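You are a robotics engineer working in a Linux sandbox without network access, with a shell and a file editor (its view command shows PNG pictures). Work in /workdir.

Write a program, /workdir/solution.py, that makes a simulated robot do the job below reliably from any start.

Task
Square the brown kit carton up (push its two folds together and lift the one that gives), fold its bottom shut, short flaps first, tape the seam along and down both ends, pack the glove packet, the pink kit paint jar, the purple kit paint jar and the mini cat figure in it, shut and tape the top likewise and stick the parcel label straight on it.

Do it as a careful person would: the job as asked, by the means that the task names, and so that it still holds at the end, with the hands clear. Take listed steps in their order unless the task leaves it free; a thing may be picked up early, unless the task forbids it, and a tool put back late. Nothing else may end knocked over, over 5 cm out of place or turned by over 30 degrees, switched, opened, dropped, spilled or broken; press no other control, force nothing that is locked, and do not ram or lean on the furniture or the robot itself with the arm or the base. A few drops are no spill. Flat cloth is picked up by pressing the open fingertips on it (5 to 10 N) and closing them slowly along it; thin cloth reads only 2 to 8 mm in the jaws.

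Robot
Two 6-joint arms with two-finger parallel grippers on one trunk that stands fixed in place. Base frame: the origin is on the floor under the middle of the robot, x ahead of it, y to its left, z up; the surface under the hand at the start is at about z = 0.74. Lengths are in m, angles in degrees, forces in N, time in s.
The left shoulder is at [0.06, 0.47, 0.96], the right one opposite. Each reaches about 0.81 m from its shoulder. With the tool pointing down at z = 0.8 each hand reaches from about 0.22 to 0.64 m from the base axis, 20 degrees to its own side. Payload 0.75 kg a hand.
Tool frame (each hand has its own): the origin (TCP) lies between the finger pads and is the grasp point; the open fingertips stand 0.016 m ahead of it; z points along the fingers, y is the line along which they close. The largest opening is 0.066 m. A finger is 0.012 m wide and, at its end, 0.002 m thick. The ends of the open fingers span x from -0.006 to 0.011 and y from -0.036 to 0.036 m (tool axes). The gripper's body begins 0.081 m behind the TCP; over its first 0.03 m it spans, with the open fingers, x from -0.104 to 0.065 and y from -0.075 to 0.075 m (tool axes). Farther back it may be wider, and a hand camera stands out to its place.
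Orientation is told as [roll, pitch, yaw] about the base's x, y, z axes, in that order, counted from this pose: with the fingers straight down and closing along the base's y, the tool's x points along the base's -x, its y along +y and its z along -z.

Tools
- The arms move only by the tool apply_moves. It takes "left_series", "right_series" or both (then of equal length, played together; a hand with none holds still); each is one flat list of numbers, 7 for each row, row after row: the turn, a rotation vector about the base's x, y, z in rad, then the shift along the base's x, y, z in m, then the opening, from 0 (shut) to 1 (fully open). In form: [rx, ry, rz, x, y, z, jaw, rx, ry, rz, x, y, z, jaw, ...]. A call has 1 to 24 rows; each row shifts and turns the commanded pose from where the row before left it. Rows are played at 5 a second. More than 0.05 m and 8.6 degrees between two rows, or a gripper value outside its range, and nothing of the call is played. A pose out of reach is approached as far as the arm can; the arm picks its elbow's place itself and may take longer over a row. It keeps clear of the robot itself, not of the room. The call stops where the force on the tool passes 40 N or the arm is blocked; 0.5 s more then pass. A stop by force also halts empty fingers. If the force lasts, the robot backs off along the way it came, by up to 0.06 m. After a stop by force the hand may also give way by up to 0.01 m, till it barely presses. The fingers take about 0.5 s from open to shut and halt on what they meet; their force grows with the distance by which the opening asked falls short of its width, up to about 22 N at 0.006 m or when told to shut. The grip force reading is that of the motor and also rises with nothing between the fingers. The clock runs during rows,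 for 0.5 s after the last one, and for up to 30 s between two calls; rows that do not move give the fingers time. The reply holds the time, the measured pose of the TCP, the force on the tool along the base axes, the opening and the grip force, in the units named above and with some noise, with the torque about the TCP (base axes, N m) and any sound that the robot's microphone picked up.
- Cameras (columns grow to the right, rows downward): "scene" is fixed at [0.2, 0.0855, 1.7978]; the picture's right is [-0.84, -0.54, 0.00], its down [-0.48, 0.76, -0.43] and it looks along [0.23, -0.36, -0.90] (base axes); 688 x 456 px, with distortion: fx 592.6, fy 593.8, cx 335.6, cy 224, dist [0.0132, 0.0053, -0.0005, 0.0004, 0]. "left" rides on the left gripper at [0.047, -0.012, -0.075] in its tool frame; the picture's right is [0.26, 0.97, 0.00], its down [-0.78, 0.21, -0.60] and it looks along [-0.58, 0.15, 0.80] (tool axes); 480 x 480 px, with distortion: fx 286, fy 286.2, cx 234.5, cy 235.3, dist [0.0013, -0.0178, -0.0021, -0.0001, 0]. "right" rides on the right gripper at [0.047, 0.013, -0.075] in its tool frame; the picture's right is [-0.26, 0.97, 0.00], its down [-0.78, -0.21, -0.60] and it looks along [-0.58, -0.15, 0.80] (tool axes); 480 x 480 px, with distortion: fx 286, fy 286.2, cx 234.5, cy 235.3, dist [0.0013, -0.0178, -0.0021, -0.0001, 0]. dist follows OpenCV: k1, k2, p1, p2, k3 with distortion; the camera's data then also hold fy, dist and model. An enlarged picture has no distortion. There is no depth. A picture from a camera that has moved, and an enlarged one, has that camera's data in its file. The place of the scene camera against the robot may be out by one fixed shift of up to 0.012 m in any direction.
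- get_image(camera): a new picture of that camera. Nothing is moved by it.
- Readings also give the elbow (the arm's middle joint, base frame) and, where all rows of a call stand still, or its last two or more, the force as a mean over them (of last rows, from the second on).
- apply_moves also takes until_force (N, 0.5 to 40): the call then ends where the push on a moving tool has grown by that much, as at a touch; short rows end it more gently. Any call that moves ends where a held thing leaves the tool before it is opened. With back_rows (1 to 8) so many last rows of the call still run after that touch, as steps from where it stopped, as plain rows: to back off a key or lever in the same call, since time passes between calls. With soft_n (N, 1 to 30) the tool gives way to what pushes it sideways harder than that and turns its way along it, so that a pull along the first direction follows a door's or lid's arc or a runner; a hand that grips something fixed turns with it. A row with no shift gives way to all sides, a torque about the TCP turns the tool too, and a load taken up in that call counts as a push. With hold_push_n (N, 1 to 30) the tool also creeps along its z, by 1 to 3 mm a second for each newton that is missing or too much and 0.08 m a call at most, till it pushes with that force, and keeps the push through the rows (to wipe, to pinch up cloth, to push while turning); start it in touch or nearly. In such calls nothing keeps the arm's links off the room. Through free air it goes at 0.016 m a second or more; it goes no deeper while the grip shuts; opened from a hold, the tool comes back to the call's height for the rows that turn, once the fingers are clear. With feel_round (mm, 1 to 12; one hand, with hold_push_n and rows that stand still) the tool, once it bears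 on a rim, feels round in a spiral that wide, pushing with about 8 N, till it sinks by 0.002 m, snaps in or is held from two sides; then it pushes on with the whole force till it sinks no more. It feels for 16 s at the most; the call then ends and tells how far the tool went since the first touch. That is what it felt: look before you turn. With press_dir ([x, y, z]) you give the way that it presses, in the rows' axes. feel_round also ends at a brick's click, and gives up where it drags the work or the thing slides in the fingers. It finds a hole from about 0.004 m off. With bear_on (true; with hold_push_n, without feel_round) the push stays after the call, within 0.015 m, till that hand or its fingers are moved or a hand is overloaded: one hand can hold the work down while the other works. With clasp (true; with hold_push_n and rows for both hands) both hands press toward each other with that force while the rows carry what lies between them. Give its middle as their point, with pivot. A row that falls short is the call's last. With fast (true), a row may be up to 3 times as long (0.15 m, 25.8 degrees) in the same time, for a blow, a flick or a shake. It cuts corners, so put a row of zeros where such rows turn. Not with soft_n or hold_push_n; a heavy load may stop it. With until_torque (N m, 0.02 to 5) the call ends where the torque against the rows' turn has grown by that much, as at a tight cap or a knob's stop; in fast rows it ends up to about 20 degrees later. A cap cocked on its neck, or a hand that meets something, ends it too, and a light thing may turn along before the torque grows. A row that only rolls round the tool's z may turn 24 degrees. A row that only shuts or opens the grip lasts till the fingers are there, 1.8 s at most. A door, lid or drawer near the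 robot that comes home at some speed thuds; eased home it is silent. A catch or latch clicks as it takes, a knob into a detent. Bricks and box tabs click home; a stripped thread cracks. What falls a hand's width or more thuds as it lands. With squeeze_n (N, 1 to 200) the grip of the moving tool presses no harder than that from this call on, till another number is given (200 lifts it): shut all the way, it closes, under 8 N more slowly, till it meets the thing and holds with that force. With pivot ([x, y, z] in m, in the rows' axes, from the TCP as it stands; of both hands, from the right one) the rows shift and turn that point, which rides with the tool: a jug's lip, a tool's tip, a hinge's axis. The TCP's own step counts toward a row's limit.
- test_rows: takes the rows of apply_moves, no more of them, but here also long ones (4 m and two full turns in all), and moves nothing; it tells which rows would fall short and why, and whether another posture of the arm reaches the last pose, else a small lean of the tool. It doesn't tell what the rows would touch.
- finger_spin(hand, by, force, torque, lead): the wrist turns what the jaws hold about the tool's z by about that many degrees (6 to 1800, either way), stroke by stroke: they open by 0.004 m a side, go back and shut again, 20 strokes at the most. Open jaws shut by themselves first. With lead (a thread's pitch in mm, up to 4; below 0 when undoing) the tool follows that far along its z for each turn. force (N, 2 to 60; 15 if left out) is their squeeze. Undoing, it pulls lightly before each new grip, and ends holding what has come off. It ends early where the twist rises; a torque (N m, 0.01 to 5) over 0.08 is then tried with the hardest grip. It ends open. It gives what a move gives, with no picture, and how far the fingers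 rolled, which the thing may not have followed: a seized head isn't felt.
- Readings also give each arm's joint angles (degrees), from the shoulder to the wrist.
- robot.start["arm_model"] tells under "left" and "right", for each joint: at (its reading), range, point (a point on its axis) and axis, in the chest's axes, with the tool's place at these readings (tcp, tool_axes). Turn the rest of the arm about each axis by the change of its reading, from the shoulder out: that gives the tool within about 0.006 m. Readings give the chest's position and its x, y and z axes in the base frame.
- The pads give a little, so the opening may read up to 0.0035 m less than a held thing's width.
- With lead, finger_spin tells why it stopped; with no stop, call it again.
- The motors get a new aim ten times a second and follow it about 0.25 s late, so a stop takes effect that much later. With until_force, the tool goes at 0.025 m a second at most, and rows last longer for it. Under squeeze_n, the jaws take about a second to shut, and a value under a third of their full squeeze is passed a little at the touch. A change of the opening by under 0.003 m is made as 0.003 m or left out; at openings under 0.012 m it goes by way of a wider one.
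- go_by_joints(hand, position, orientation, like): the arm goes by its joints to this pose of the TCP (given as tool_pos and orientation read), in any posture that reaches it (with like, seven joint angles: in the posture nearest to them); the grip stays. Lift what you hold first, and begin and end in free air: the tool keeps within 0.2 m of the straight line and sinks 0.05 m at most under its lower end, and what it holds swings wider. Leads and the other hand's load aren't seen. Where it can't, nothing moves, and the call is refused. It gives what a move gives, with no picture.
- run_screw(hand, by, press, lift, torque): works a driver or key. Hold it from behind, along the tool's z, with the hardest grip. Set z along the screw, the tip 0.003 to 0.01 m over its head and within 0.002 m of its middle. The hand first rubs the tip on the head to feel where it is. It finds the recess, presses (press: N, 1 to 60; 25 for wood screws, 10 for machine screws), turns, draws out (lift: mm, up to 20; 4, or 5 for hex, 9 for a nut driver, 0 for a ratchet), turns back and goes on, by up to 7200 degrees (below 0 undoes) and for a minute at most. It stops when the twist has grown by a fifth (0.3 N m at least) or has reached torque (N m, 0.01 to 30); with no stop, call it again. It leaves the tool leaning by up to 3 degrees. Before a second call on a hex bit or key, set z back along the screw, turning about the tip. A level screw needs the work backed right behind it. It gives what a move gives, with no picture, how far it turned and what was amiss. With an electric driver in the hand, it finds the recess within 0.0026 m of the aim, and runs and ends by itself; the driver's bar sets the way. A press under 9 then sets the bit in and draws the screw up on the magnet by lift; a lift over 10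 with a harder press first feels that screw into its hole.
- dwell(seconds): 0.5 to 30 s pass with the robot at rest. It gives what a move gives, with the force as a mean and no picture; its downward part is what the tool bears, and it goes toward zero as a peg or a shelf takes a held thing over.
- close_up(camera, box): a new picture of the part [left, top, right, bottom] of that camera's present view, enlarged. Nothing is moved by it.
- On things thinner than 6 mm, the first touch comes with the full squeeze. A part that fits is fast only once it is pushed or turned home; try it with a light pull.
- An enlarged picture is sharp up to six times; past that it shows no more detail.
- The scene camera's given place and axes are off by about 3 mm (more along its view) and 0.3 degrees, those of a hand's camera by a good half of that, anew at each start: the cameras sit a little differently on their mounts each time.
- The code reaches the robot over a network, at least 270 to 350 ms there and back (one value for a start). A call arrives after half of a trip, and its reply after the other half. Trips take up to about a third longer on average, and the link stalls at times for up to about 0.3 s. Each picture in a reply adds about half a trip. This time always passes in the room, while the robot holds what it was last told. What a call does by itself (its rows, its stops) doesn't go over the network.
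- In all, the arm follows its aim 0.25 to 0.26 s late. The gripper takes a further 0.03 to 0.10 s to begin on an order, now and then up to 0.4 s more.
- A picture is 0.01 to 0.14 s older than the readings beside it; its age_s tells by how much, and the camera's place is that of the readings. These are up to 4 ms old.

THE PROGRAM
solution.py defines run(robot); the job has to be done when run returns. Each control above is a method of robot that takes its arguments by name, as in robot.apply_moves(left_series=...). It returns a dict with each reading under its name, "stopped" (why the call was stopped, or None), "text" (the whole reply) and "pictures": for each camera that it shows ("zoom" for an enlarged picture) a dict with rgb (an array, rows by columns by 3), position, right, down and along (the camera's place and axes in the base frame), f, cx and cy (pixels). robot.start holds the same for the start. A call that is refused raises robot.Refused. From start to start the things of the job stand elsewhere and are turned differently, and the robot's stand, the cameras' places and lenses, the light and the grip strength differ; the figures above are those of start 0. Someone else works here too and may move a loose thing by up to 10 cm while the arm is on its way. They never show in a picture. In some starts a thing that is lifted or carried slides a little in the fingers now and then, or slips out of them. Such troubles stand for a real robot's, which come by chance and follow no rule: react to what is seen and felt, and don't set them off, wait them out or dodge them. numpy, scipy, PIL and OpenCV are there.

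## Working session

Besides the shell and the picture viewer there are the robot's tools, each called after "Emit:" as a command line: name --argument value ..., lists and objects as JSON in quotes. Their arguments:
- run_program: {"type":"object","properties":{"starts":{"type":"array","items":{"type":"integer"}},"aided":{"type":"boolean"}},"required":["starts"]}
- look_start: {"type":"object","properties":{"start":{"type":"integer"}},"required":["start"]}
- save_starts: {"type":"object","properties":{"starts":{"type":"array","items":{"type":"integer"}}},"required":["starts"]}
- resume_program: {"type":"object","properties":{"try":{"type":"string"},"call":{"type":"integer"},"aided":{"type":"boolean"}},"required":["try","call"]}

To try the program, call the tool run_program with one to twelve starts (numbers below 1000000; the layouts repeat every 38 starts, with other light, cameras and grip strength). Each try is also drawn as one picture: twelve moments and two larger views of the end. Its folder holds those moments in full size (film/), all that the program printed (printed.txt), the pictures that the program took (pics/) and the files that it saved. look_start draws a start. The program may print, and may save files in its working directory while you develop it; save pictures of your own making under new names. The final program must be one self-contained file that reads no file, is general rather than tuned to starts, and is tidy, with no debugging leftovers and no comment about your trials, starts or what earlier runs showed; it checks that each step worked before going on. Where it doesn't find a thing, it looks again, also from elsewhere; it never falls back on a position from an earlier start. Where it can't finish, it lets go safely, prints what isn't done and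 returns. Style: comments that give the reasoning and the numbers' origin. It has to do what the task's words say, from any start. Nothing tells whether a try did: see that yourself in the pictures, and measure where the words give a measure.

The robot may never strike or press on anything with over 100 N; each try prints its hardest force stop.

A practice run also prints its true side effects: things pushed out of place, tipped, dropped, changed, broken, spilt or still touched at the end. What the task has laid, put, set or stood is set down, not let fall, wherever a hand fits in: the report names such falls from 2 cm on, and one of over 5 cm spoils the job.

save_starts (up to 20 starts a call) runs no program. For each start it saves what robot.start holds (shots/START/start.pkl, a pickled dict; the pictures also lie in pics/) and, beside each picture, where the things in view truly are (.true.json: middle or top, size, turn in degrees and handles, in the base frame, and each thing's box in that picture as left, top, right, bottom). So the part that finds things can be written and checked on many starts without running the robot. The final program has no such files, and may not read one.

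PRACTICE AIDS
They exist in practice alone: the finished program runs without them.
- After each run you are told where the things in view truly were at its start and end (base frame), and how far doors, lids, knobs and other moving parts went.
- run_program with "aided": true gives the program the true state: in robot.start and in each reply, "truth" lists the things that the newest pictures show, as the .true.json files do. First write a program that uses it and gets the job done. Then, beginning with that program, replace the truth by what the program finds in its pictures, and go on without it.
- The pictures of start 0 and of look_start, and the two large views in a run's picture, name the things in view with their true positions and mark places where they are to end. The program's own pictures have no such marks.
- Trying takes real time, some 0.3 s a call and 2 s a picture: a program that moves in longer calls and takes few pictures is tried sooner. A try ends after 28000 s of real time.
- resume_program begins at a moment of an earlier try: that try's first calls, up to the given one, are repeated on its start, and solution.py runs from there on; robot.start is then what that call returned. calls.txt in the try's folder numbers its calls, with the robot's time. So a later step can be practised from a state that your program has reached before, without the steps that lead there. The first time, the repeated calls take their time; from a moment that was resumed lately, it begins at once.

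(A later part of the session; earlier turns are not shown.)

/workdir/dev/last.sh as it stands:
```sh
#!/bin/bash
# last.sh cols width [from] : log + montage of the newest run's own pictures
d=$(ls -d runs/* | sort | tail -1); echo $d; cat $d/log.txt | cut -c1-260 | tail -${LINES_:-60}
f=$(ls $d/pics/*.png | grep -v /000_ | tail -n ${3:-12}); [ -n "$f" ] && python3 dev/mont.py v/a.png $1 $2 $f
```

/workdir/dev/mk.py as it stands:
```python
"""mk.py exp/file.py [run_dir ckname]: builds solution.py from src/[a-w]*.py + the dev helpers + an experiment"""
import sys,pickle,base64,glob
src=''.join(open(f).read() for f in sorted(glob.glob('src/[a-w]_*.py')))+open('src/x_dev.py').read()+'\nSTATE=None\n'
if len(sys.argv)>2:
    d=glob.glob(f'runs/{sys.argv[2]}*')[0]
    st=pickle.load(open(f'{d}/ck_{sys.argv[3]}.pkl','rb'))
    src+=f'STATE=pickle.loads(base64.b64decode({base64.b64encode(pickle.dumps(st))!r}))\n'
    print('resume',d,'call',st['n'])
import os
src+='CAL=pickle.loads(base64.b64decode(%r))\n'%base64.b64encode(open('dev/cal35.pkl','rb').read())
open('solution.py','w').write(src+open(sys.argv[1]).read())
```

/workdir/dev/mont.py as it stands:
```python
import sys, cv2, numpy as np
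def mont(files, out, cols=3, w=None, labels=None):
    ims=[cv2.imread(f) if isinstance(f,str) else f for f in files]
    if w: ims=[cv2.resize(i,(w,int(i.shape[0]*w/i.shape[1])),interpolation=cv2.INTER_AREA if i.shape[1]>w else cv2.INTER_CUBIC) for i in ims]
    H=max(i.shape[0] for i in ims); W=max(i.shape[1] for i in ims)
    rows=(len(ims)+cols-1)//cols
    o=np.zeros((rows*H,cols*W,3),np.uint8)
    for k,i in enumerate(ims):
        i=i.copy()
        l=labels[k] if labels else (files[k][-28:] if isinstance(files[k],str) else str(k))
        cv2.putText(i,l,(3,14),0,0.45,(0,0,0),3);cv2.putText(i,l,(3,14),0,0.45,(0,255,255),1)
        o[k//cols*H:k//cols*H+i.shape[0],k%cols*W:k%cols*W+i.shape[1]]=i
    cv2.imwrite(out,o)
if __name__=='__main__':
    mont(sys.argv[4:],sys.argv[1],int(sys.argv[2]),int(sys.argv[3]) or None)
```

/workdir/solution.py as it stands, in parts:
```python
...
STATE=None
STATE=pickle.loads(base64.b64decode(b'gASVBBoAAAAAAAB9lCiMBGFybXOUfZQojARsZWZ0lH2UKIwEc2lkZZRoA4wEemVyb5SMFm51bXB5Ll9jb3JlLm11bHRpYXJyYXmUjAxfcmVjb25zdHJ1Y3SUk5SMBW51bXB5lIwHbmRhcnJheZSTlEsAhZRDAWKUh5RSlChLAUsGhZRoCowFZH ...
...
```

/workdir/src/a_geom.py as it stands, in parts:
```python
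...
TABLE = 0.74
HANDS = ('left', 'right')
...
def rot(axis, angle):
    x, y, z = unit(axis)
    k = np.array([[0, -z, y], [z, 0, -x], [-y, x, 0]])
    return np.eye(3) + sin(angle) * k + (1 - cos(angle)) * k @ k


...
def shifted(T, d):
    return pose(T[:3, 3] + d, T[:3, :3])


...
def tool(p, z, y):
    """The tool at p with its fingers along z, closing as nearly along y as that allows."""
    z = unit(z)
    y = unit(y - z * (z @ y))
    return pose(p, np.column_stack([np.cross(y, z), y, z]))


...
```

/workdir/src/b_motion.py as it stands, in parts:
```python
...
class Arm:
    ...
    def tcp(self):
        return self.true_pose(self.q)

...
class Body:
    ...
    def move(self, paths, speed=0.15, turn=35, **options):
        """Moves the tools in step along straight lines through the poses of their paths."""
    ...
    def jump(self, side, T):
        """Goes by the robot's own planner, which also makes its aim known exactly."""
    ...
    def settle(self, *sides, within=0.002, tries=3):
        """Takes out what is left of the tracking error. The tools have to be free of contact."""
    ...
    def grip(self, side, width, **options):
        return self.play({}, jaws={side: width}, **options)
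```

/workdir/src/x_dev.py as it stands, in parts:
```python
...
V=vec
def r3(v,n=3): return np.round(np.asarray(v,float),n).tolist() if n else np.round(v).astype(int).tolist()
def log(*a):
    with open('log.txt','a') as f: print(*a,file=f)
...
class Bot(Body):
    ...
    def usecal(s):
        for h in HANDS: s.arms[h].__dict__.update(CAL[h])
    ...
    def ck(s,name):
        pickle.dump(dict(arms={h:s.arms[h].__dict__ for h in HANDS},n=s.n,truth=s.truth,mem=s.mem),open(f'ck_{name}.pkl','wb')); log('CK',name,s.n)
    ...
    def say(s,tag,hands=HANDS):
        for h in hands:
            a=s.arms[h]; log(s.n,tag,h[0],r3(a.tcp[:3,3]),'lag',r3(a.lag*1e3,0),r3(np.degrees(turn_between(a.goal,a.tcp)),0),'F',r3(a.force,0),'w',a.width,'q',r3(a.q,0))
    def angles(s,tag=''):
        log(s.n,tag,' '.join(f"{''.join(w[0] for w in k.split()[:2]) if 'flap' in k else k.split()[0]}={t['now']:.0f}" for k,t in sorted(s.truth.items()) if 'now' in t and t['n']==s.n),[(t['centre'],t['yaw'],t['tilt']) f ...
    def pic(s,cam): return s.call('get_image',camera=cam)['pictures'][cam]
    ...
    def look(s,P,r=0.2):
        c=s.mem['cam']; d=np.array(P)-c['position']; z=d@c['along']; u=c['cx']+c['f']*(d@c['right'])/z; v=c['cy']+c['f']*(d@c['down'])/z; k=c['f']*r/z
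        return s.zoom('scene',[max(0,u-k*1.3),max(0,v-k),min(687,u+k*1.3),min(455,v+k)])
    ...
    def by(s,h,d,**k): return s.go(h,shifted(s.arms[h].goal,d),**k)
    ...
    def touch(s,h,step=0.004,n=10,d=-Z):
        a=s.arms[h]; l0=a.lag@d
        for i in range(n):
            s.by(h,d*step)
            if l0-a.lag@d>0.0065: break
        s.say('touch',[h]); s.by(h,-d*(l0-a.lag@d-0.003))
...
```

```bash
cd /workdir && dev/last.sh 3 480 3
```

```text
runs/023_start35
32 settled l [0.349, -0.182, 0.777] lag [-1, 2, -4] [0, 0, 0] F [0, 0, -4] w 0.0 q [67, 61, 56, -11, 14, 14]
32 settled r [0.476, -0.377, 0.77] lag [2, 0, 0] [0, 0, 0] F [-7, 0, 1] w 0.0659 q [6, 33, 104, 21, 45, -106]
37 touch r [0.478, -0.376, 0.759] lag [4, 1, 10] [0, 0, 0] F [-17, -6, 25] w 0.0659 q [6, 35, 103, 21, 44, -107]
39 pin r [0.478, -0.376, 0.76] lag [4, 1, 4] [0, 0, 0] F [3, 0, -2] w 0.0659 q [6, 35, 103, 22, 44, -107]
     [-2, 11, 11] [2, -7, 20]
39  bb=1 bt=0 back=178 fb=0 lb=0 left=2 rb=-0 rt=-0 right=2 []
CK pin 40
41 push r [0.48, -0.366, 0.761] lag [6, -3, 4] [0, -1, 0] F [-6, -4, 1] w 0.0659 q [8, 35, 103, 22, 43, -105]
     [-2, 10, 11] [2, -7, 20]
41  bb=1 bt=0 back=178 fb=0 lb=0 rb=-0 rt=-0 right=2 [([0.47, -0.098, 0.742], -88.0, 0)]
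42 a3 r [0.477, -0.365, 0.764] lag [3, -2, -1] [0, 0, 0] F [7, -1, -5] w 0.0659 q [8, 34, 103, 21, 44, -104]
     [-2, 8, 9] [2, -8, 21]
42  bb=1 bt=0 back=178 fb=0 lb=0 rb=-0 rt=-0 right=2 [([0.467, -0.095, 0.742], -87.0, 0)]
CK a3 42
43 a6 r [0.478, -0.362, 0.773] lag [4, 0, 1] [0, 0, 0] F [5, 0, -6] w 0.0659 q [8, 33, 103, 20, 45, -103]
     [-1, 8, 9] [2, -8, 21]
43  bb=1 bt=0 back=178 fb=0 lb=0 rb=-0 rt=-0 right=2 [([0.467, -0.095, 0.742], -87.0, 0)]
CK a6 43
44 a10 r [0.476, -0.361, 0.781] lag [2, -1, -1] [0, 0, 0] F [1, 0, -6] w 0.0659 q [8, 32, 103, 20, 46, -102]
     [-2, 6, 9] [2, -7, 20]
44  bb=1 bt=0 back=178 fb=0 lb=0 rb=-0 rt=-0 right=2 [([0.467, -0.095, 0.742], -87.0, 0)]
CK a10 44
45 a15 r [0.476, -0.358, 0.794] lag [2, 0, -1] [0, 0, 0] F [-1, -1, -6] w 0.0659 q [9, 30, 103, 19, 48, -101]
     [-2, 6, 10] [2, -8, 20]
45  bb=1 bt=0 back=178 fb=0 lb=0 rb=-0 rt=-0 right=2 [([0.467, -0.095, 0.742], -87.0, 0)]
CK a15 45
```

View /workdir/v/a.png

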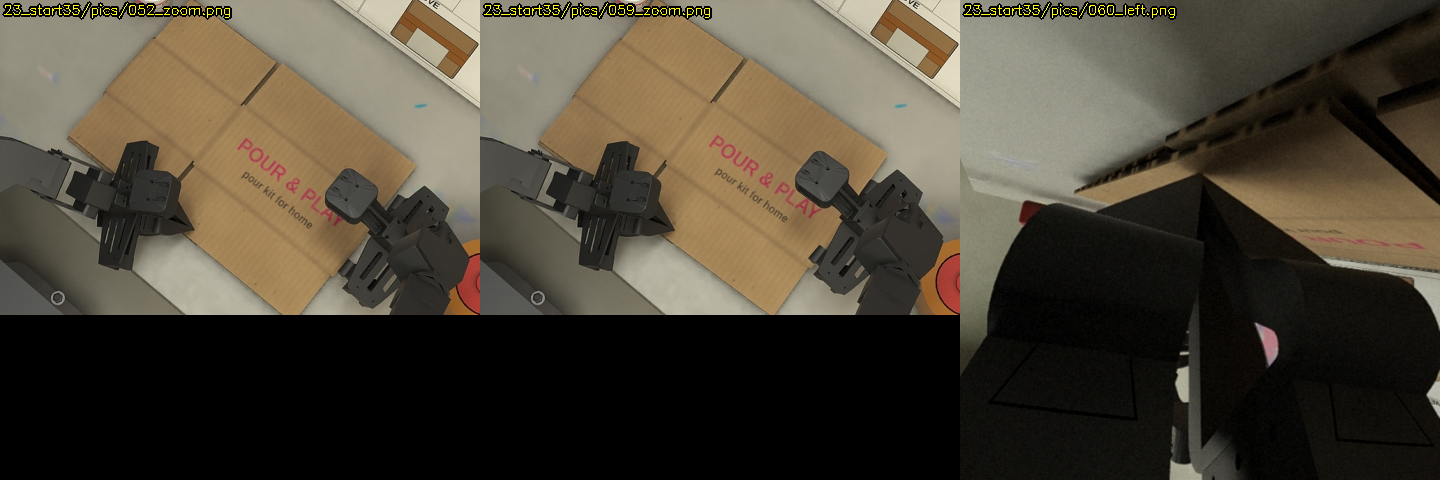

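```bash
cd /workdir && cat > exp/e13.py <<'E'
def run(robot):
    b=Bot(robot,STATE); b.usecal()
    yaw=-90; e=rot(Z,yaw)@X; t=np.cross(Z,e); O=V(0.474,-0.105,TABLE)-0.11*e; C=O+0.185*e
    def P(a,z,c=0): return O+a*e+z*Z+c*t
    def W(tag): b.say(tag,['right']); log('    ',r3(b.left.force,0),r3(b.left.lag*1e3,0),r3(b.left.tcp[:3,3]-L[:3,3],4)); b.angles()
    def hand(tip,z,y,c):
        T=tool(tip,z,y); return shifted(T,-T[:3,:3]@V(*c))
    L=hand(P(0.12,0.0,-0.127),-Z+0.36*e+0.25*t,t,(0.008,0,0.016)); R=hand(P(0.385,0.0,-0.012),-Z-0.25*e,-t,(0.008,0,0.016))
    b.jump('left',shifted(L,0.06*Z-0.012*t)); b.jump('right',shifted(R,0.1*Z)); b.grip('left',0)
    b.move({'left':shifted(L,0.007*Z-0.012*t),'right':shifted(R,0.012*Z)}); b.settle(*HANDS); b.say('settled')
    b.by('left',t*0.018,speed=0.02); W('edge'); b.pic('left')
    b.by('left',-Z*0.018,speed=0.03); W('pin'); b.touch('right'); b.pic('left'); b.ck('pin')
    b.by('right',-e*0.010,speed=0.03); W('push')
    for a in range(5):
        ok=b.by('right',Z*0.007-e*0.004,speed=0.03); W(f'a{a}'); b.ck(f'a{a}')
    b.look(C)
E
python3 dev/mk.py exp/e13.py 015 cal && python3 dev/dry.py 35
```

```text
resume runs/015_start35 call 25
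dry ok 26 calls 35 rows 0 bad
```

Emit:
resume_program --try "runs/015_start35" --call 25 --aided true

```text
start 35: the program ran to its end; ended at 84 s after 22 calls; force stops 0; side effects: kit carton front bottom is still touched; kit carton left bottom is still touched; picture: runs/024_start35/film.png
truly, at the start (base frame, m): brown kit carton middle [0.474, -0.105, 0.742], turned -90.0 degrees; glove packet middle [0.44, 0.348, 0.753], turned 91.0 degrees; brown kit carton inside top [0.429, -0.105, 0.818], turned -90.0 degrees; kit paint jar middle [0.566, 0.042, 0.765], turned 7.0 degrees; kit paint jar middle [0.497, 0.235, 0.765], turned 35.0 degrees; mini cat figure middle [0.352, 0.304, 0.778], turned -99.0 degrees; parcel label middle [0.594, 0.195, 0.815], turned -90.0 degrees; brown kit carton left bottom flap middle [0.389, -0.07, 0.748], turned to 0.0 degrees (shut 90.0, open 0.0); brown kit carton front bottom flap middle [0.385, -0.105, 0.742], turned to 0.0 degrees (shut 90.0, open 0.0); label feeder middle [0.62, 0.195, 0.777], turned -90.0 degrees; brown kit carton back bottom flap middle [0.385, -0.255, 0.751], turned to 0.0 degrees (shut 90.0, open 0.0); brown kit carton left wall middle [0.474, -0.07, 0.748], turned to 2.0 degrees (shut 90.0, open 0.0); brown kit carton back wall middle [0.474, -0.255, 0.751], turned to 178.0 degrees (shut 90.0, open 0.0); brown kit carton left top flap middle [0.559, -0.07, 0.748], turned to 0.0 degrees (shut 90.0, open 0.0)
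truly, at the end (base frame, m): brown kit carton middle [0.483, -0.107, 0.742], turned -88.0 degrees; glove packet middle [0.44, 0.348, 0.753], turned 91.0 degrees; brown kit carton inside top [0.438, -0.109, 0.819], turned -88.0 degrees; kit paint jar middle [0.566, 0.042, 0.765], turned 7.0 degrees; kit paint jar middle [0.497, 0.235, 0.765], turned 35.0 degrees; mini cat figure middle [0.352, 0.304, 0.778], turned -99.0 degrees; parcel label middle [0.594, 0.195, 0.815], turned -90.0 degrees; brown kit carton front bottom flap middle [0.394, -0.11, 0.742], turned to -0.0 degrees (shut 90.0, open 0.0); brown kit carton left bottom flap middle [0.397, -0.075, 0.748], turned to 0.3 degrees (shut 90.0, open 0.0); brown kit carton right wall middle [0.488, -0.292, 0.744], turned to 2.0 degrees (shut 90.0, open 0.0); brown kit carton right bottom flap middle [0.403, -0.295, 0.744], turned to -0.0 degrees (shut 90.0, open 0.0); brown kit carton back wall middle [0.487, -0.257, 0.751], turned to 178.0 degrees (shut 90.0, open 0.0); brown kit carton back bottom flap middle [0.398, -0.26, 0.751], turned to 0.1 degrees (shut 90.0, open 0.0); brown kit carton right top flap middle [0.573, -0.29, 0.744], turned to -0.0 degrees (shut 90.0, open 0.0); brown kit carton left wall middle [0.482, -0.072, 0.748], turned to 2.0 degrees (shut 90.0, open 0.0); brown kit carton back top flap middle [0.576, -0.255, 0.751], turned to 0.0 degrees (shut 90.0, open 0.0)
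truly, parts that move: brown kit carton left bottom flap turns from 90 (shut) to 0 (open) degrees: 0 at the start, 0 to 0.5 on the way, 0.3 at the end; brown kit carton front bottom flap turns from 90 (shut) to 0 (open) degrees: 0 at the start, -0.1 to 0 on the way, -0 at the end; brown kit carton back bottom flap turns from 90 (shut) to 0 (open) degrees: 0 at the start, 0 to 0.1 on the way, 0.1 at the end; brown kit carton left wall turns from 90 (shut) to 0 (open) degrees: 2 at the start, 2 to 2 on the way, 2 at the end; brown kit carton back wall turns from 90 (shut) to 0 (open) degrees: 178 at the start, 178 to 178 on the way, 178 at the end; brown kit carton left top flap turns from 90 (shut) to 0 (open) degrees: 0 at the start, 0 to 0 on the way, 0 at the end; brown kit carton right bottom flap turns from 90 (shut) to 0 (open) degrees: -0 at the start, -0 to -0 on the way, -0 at the end; brown kit carton right wall turns from 90 (shut) to 0 (open) degrees: 2 at the start, 2 to 2 on the way, 2 at the end
```

```bash
cd /workdir && dev/last.sh 3 480 3
```

```text
runs/024_start35
32 settled l [0.33, -0.117, 0.763] lag [-1, 0, -2] [0, 0, -1] F [0, 0, 2] w 0.0 q [66, 58, 56, -4, 41, -21]
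32 settled r [0.461, -0.376, 0.77] lag [-1, 0, 0] [0, 0, 0] F [8, 1, -4] w 0.0659 q [8, 31, 107, 17, 43, -102]
33 edge r [0.461, -0.376, 0.77] lag [-1, 0, 0] [0, 0, 0] F [6, -1, -5] w 0.0659 q [8, 31, 107, 17, 43, -101]
     [-8, 16, 4] [-1, -1, 1] [0.005, -0.0005, 0.0083]
33  bb=0 bt=0 back=178 fb=0 lb=0 left=2 rb=-0 rt=-0 right=2 []
35 pin r [0.461, -0.376, 0.77] lag [-1, 0, 1] [0, 0, 0] F [5, 1, -5] w 0.0659 q [8, 31, 107, 17, 43, -101]
     [-7, 11, 12] [4, -6, 16] [0.0102, -0.0061, 0.005]
35  bb=0 bt=0 back=178 fb=-0 lb=0 left=2 rb=-0 rt=-0 right=2 []
38 touch r [0.464, -0.376, 0.765] lag [2, 0, 8] [0, -1, 0] F [-8, -3, 16] w 0.0655 q [8, 32, 107, 18, 42, -103]
CK pin 40
41 push r [0.469, -0.373, 0.77] lag [7, -7, 8] [0, -2, 0] F [-6, -8, 3] w 0.0659 q [9, 32, 106, 17, 42, -101]
     [-5, 12, 11] [5, -7, 17] [0.0113, -0.0074, 0.0056]
41  bb=0 back=178 fb=-0 lb=0 left=2 rb=-0 rt=-0 right=2 [([0.482, -0.108, 0.742], -89.0, 0)]
42 a0 r [0.465, -0.365, 0.771] lag [3, -2, 2] [-1, -1, 0] F [1, -2, -4] w 0.0659 q [10, 32, 106, 16, 42, -100]
     [-6, 10, 11] [5, -7, 15] [0.0111, -0.0071, 0.0044]
42  bb=0 bt=0 back=178 fb=-0 lb=0 left=2 rb=-0 rt=-0 right=2 [([0.483, -0.107, 0.742], -88.0, 0)]
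CK a0 42
43 a1 r [0.464, -0.358, 0.777] lag [2, 0, 2] [0, 0, 0] F [1, -1, -6] w 0.0659 q [10, 31, 106, 17, 43, -99]
     [-5, 9, 12] [5, -8, 16] [0.0114, -0.0075, 0.0051]
43  bb=0 bt=0 back=178 fb=-0 lb=0 left=2 rb=-0 rt=-0 right=2 [([0.483, -0.107, 0.742], -88.0, 0)]
CK a1 43
44 a2 r [0.465, -0.354, 0.784] lag [3, 0, 2] [0, 0, 0] F [1, 0, -6] w 0.0659 q [11, 30, 106, 16, 44, -98]
     [-5, 9, 11] [5, -8, 16] [0.0114, -0.0075, 0.0051]
44  bb=0 bt=0 back=178 fb=-0 lb=0 left=2 rb=-0 rt=-0 right=2 [([0.483, -0.107, 0.742], -88.0, 0)]
CK a2 44
45 a3 r [0.464, -0.351, 0.79] lag [2, -1, 0] [0, 0, 0] F [0, 0, -6] w 0.0659 q [12, 29, 105, 16, 45, -97]
     [-5, 9, 12] [5, -8, 16] [0.0114, -0.0075, 0.0051]
45  bb=0 bt=0 back=178 fb=-0 lb=0 left=2 rb=-0 rt=-0 right=2 [([0.483, -0.107, 0.742], -88.0, 0)]
CK a3 45
46 a4 r [0.464, -0.347, 0.798] lag [2, -1, 1] [0, 0, 0] F [0, 0, -6] w 0.0659 q [12, 28, 105, 15, 46, -96]
     [-5, 9, 11] [5, -8, 16] [0.0114, -0.0075, 0.0051]
46  bb=0 bt=0 back=178 fb=-0 lb=0 left=2 rb=-0 rt=-0 right=2 [([0.483, -0.107, 0.742], -88.0, 0)]
CK a4 46
```

View /workdir/v/a.png

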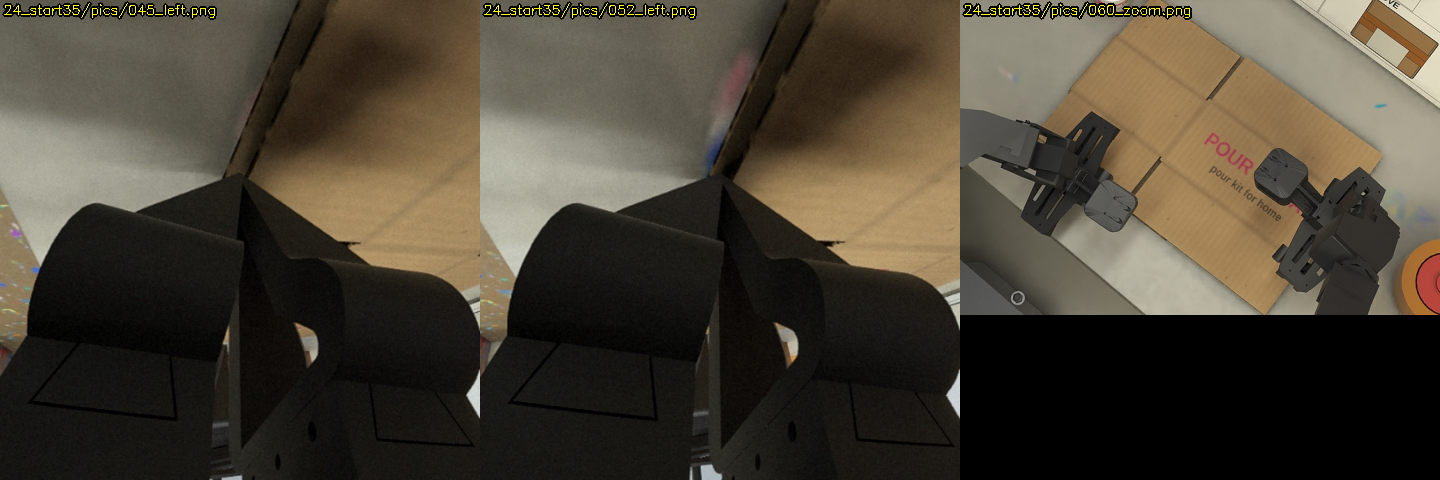

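```bash
cd /workdir; ls; ls exp src dev; ls runs | tail -5
```

```text
dev
exp
old
pics
runs
shots
solution.py
src
start0
v
dev:
cal1.py
cal35.pkl
dry.py
fit1.py
fit2.py
last.sh
lib.py
mk.py
mont.py
rect.py

exp:
e1.py
e10.py
e11.py
e12.py
e13.py
e2.py
e3.py
e4.py
e5.py
e6.py
e7.py
e8.py
e9.py

src:
a_geom.py
b_motion.py
c_vision.py
x_dev.py
020_start35
021_start35
022_start35
023_start35
024_start35
```

```bash
cd /workdir; cat src/a_geom.py src/b_motion.py
```

```text
import cv2
import numpy as np
from scipy import ndimage
from scipy.optimize import least_squares
from scipy.spatial.transform import Rotation

# ---------------------------------------------------------------- geometry
# Poses are 4 x 4 matrices in the base frame; lengths are in m and angles in degrees.

X, Y, Z = np.eye(3)
TABLE = 0.74
HANDS = ('left', 'right')
DOWN = np.diag([-1.0, 1.0, -1.0])  # the tool's axes at orientation [0, 0, 0]


def vec(*a):
    return np.array(a, float)


def norm(v):
    return float(np.linalg.norm(v))


def unit(v):
    return np.asarray(v, float) / norm(v)


def cos(a):
    return np.cos(np.radians(a))


def sin(a):
    return np.sin(np.radians(a))


def wrap(a, period=360):
    return (a + period / 2) % period - period / 2


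def heading(v):
    return float(np.degrees(np.arctan2(v[1], v[0])))


def rot(axis, angle):
    x, y, z = unit(axis)
    k = np.array([[0, -z, y], [z, 0, -x], [-y, x, 0]])
    return np.eye(3) + sin(angle) * k + (1 - cos(angle)) * k @ k


def spin(v):
    """The rotation of a rotation vector given in degrees."""
    return rot(v, norm(v)) if norm(v) > 1e-12 else np.eye(3)


def pose(p=(0, 0, 0), R=np.eye(3)):
    T = np.eye(4)
    T[:3, :3], T[:3, 3] = R, p
    return T


def inv(T):
    return pose(-T[:3, :3].T @ T[:3, 3], T[:3, :3].T)


def at(T, p):
    return np.asarray(p, float) @ T[:3, :3].T + T[:3, 3]


def shifted(T, d):
    return pose(T[:3, 3] + d, T[:3, :3])


def turned(T, axis, angle, about=None):
    about = T[:3, 3] if about is None else np.asarray(about, float)
    R = rot(axis, angle)
    return pose(about + R @ (T[:3, 3] - about), R @ T[:3, :3])


def tool(p, z, y):
    """The tool at p with its fingers along z, closing as nearly along y as that allows."""
    z = unit(z)
    y = unit(y - z * (z @ y))
    return pose(p, np.column_stack([np.cross(y, z), y, z]))


def turn_between(A, B):
    """The rotation vector, in rad about the base's axes, that takes pose A to pose B."""
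    return Rotation.from_matrix(B[:3, :3] @ A[:3, :3].T).as_rotvec()


def between(A, B, share):
    R = spin(share * np.degrees(turn_between(A, B))) @ A[:3, :3]
    return pose(A[:3, 3] + share * (B[:3, 3] - A[:3, 3]), R)


# ---------------------------------------------------------------- the arms
# Link lengths and joint ranges are those of robot.start["arm_model"]. Its third joint is
# fixed, which leaves six; the left arm is the mirror image of the right one.

SHOULDER = {'left': vec(0.06, 0.47, 0.96), 'right': vec(0.06, -0.47, 0.96)}
MIRROR = {'left': vec(-1, 1, 1, -1, 1, -1), 'right': np.ones(6)}
UPPER_ARM, FOREARM, HAND = np.hypot(0.3, 0.06), 0.3, 0.2
CRANK = np.degrees(np.arctan2(0.06, 0.3))
LOWEST = vec(-175, -104, 2, -175, -105, -175)
HIGHEST = vec(175, 70, 178, 175, 126, 175)


def links(side, q):
    """The tool's pose, the elbow, the wrist and the six joint axes at the joint angles q."""
    q = q * MIRROR[side]
    waist = rot(Z, q[0])
    elbow = SHOULDER[side] + waist @ rot(Y, q[1] + CRANK)[:, 2] * UPPER_ARM
    fore = waist @ rot(Y, q[1] + q[2])
    wrist = elbow + fore[:, 2] * FOREARM
    rolled = fore @ rot(Z, q[3])
    R = rolled @ rot(Y, q[4]) @ rot(Z, q[5])
    axes = np.array([Z, waist[:, 1], waist[:, 1], fore[:, 2], rolled[:, 1], R[:, 2]])
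    return pose(wrist + R[:, 2] * HAND, R), elbow, wrist, axes * MIRROR[side][:, None]


def fk(side, q):
    return links(side, q)[0]


def postures(side, T):
    """The joint angles within range that give the tool pose T: none, one or both wrists."""
    w = T[:3, 3] - HAND * T[:3, 2] - SHOULDER[side]
    c = (w @ w - UPPER_ARM ** 2 - FOREARM ** 2) / (2 * UPPER_ARM * FOREARM)
    if abs(c) > 1:
        return []
    bend = np.degrees(np.arccos(c))
    lean = heading([w[2], np.hypot(w[0], w[1])]) - heading([UPPER_ARM + FOREARM * c, FOREARM * sin(bend)])
    M = (rot(Z, heading(w)) @ rot(Y, lean + bend)).T @ T[:3, :3]
    a, b, c = heading(M[:, 2]), np.degrees(np.arccos(np.clip(M[2, 2], -1, 1))), heading([-M[2, 0], M[2, 1]])
    both = [vec(heading(w), lean - CRANK, bend + CRANK, *wrist) * MIRROR[side]
            for wrist in ((a, b, c), (wrap(a + 180), -b, wrap(c + 180)))]
    return [q for q in both if (q >= LOWEST).all() and (q <= HIGHEST).all()]


def ik(side, T, near):
    return min(postures(side, T), key=lambda q: np.abs(q - near).sum(), default=None)


# ---------------------------------------------------------------- moving
# A soft joint rests short of its command by its friction and sags under the arm's weight.
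# Both are added to the command beforehand. The figures, in degrees, are fits of commanded
# against read joint angles; the sag's are per metre of lever of the elbow, wrist and TCP.

FRICTION = vec(0.2, 1.03, 0.48, 0.32, 0.26, 0.27)
SAG = np.array([[0, 0, 0], [1.66, 0.88, 1.53], [0, 1.55, -0.48], [0, 0, 3.25], [0, 0, 0.9], [0, 0, 0]])
OPENING = 0.066


class Trouble(Exception):
    """A step can't go on as planned."""


class Arm:
    def __init__(self, side, reading):
        self.side = side
        self.zero = np.zeros(6)  # true minus read joint angles
        self.base = np.eye(4)  # takes the shoulder from its nominal place to its true one
        self.bias = np.zeros(6)  # tracking error that friction and sag don't explain
        self.way = np.zeros(6)  # the way each joint last moved, -1 to 1
        self.jaw = 1.0
        self.read(reading)
        self.restart()

    def read(self, reading):
        get = lambda name: np.array(reading[self.side + '_' + name], float)
        R = Rotation.from_euler('xyz', get('orientation'), degrees=True).as_matrix() @ DOWN
        self.read_pose = pose(get('tool_pos'), R)
        self.q = np.delete(get('joint angles'), 2)
        self.force = get('wrist_force')
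        self.width = float(get('grip_width'))

    def restart(self):
        """After a stop the robot's own aim lies where the tool is."""
        self.sent, self.aim = self.read_pose, self.q

    def true_pose(self, q):
        return self.base @ fk(self.side, q + self.zero)

    @property
    def tcp(self):
        return self.true_pose(self.q)

    @property
    def goal(self):
        return self.true_pose(self.aim)

    @property
    def lag(self):
        """How far the tool is held off its goal; the joints make about 1 N of each mm."""
        return self.tcp[:3, 3] - self.goal[:3, 3]

    def joints_for(self, T, near=None):
        q = ik(self.side, inv(self.base) @ T, self.aim if near is None else near)
        return None if q is None else q - self.zero

    def sag(self, q):
        T, elbow, wrist, axes = links(self.side, q)
        pivots = np.array([SHOULDER[self.side]] * 2 + [elbow] + [wrist] * 3)
        levers = [-np.cross(axes, p - pivots)[:, 2] for p in (elbow, wrist, T[:3, 3])]
        return (SAG * np.transpose(levers)).sum(1)

    def command(self, q):
        """The pose to ask for so that the joints go on from their last aim to q."""
        self.way = np.clip(self.way + (q - self.aim) / 0.15, -1, 1)
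        self.aim = q
        return fk(self.side, q + FRICTION * self.way - self.sag(q) - self.bias)


class Body:
    def __init__(self, robot):
        self.robot = robot
        self.arms = {side: Arm(side, robot.start) for side in HANDS}
        self.left, self.right = self.arms['left'], self.arms['right']

    def call(self, name, **arguments):
        reply = getattr(self.robot, name)(**arguments)
        if 'left_tool_pos' in reply:
            for arm in self.arms.values():
                arm.read(reply)
        return reply

    def play(self, tracks, jaws=None, rest=0, **options):
        """Plays lists of joint angles, one row each, and tells whether they ran to their end."""
        for side, jaw in (jaws or {}).items():
            self.arms[side].jaw = float(np.clip(jaw / OPENING, 0, 1))
        arms = [self.arms[side] for side in HANDS if side in tracks or side in (jaws or {})]
        count = max([len(track) for track in tracks.values()] + [1])
        rows = []
        for i in range(count):
            poses = [arm.command(tracks[arm.side][i]) if arm.side in tracks else arm.sent for arm in arms]
            steps = [np.r_[turn_between(arm.sent, T), T[:3, 3] - arm.sent[:3, 3]] for arm, T in zip(arms, poses)]
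            parts = int(max(max(norm(s[:3]) / 0.148, norm(s[3:]) / 0.049) for s in steps)) + 1
            rows += [[s / parts for s in steps]] * parts
            for arm, T in zip(arms, poses):
                arm.sent = T
        rows += [[np.zeros(6)] * len(arms)] * rest
        for first in range(0, len(rows), 24):
            series = {arm.side + '_series': [float(a) for row in rows[first:first + 24] for a in (*row[k], arm.jaw)]
                      for k, arm in enumerate(arms)}
            if self.call('apply_moves', **series, **options)['stopped']:
                for arm in arms:
                    arm.restart()
                return False
        return True

    def move(self, paths, speed=0.15, turn=35, **options):
        """Moves the tools in step along straight lines through the poses of their paths."""
        paths = {side: [path] if isinstance(path, np.ndarray) else path for side, path in paths.items()}
        last = {side: self.arms[side].goal for side in paths}
        tracks = {side: [self.arms[side].aim] for side in paths}
        for poses in zip(*paths.values()):
            ends = dict(zip(paths, poses))
            seconds = max(max(norm(T[:3, 3] - last[side][:3, 3]) / speed,
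                              np.degrees(norm(turn_between(last[side], T))) / turn) for side, T in ends.items())
            count = max(1, int(np.ceil(5 * seconds - 0.01)))
            for side, T in ends.items():
                for i in range(count):
                    q = self.arms[side].joints_for(between(last[side], T, (i + 1) / count), tracks[side][-1])
                    if q is None or np.abs(q - tracks[side][-1]).max() > 60:
                        raise Trouble(f'the {side} hand cannot reach {np.round(T[:3, 3], 2)}')
                    tracks[side].append(q)
            last = ends
        return self.play({side: track[1:] for side, track in tracks.items()}, **options)

    def swing(self, goals, **options):
        """Moves by straight lines in joint space, which pass through stretched wrists smoothly."""
        count = 1
        for side, q in goals.items():
            way = [fk(side, p) for p in np.linspace(self.arms[side].aim, q, 9)]
            length = max(norm(B[:3, 3] - A[:3, 3]) / 0.042 for A, B in zip(way, way[1:]))
            turn = max(norm(turn_between(A, B)) / 0.135 for A, B in zip(way, way[1:]))
            count = max(count, int(8 * max(length, turn)) + 1, int(np.abs(q - self.arms[side].aim).max() / 10) + 1)
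        tracks = {side: list(np.linspace(self.arms[side].aim, q, count + 1)[1:]) for side, q in goals.items()}
        return self.play(tracks, **options)

    def jump(self, side, T):
        """Goes by the robot's own planner, which also makes its aim known exactly."""
        arm = self.arms[side]
        q = arm.joints_for(T)
        arm.sent = arm.command(q)
        angles = Rotation.from_matrix(arm.sent[:3, :3] @ DOWN).as_euler('xyz', degrees=True)
        self.call('go_by_joints', hand=side, position=arm.sent[:3, 3].tolist(), orientation=angles.tolist(),
                  like=np.insert(q, 2, 0).tolist())

    def settle(self, *sides, within=0.002, tries=3):
        """Takes out what is left of the tracking error. The tools have to be free of contact."""
        for _ in range(tries):
            arms = [self.arms[side] for side in sides]
            arms = [arm for arm in arms if norm(arm.lag) > within or norm(turn_between(arm.tcp, arm.goal)) > 0.02]
            if not arms:
                return
            for arm in arms:
                error = arm.q - arm.aim
                off = np.abs(error) > 0.12
                arm.bias = arm.bias + np.where(off, np.clip(error, -3, 3), 0) * np.where(error * arm.way < 0, 1, 0.7)
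                arm.way = np.where(off, -np.sign(error), arm.way)
            self.play({arm.side: [arm.aim] for arm in arms})

    def grip(self, side, width, **options):
        return self.play({}, jaws={side: width}, **options)
```

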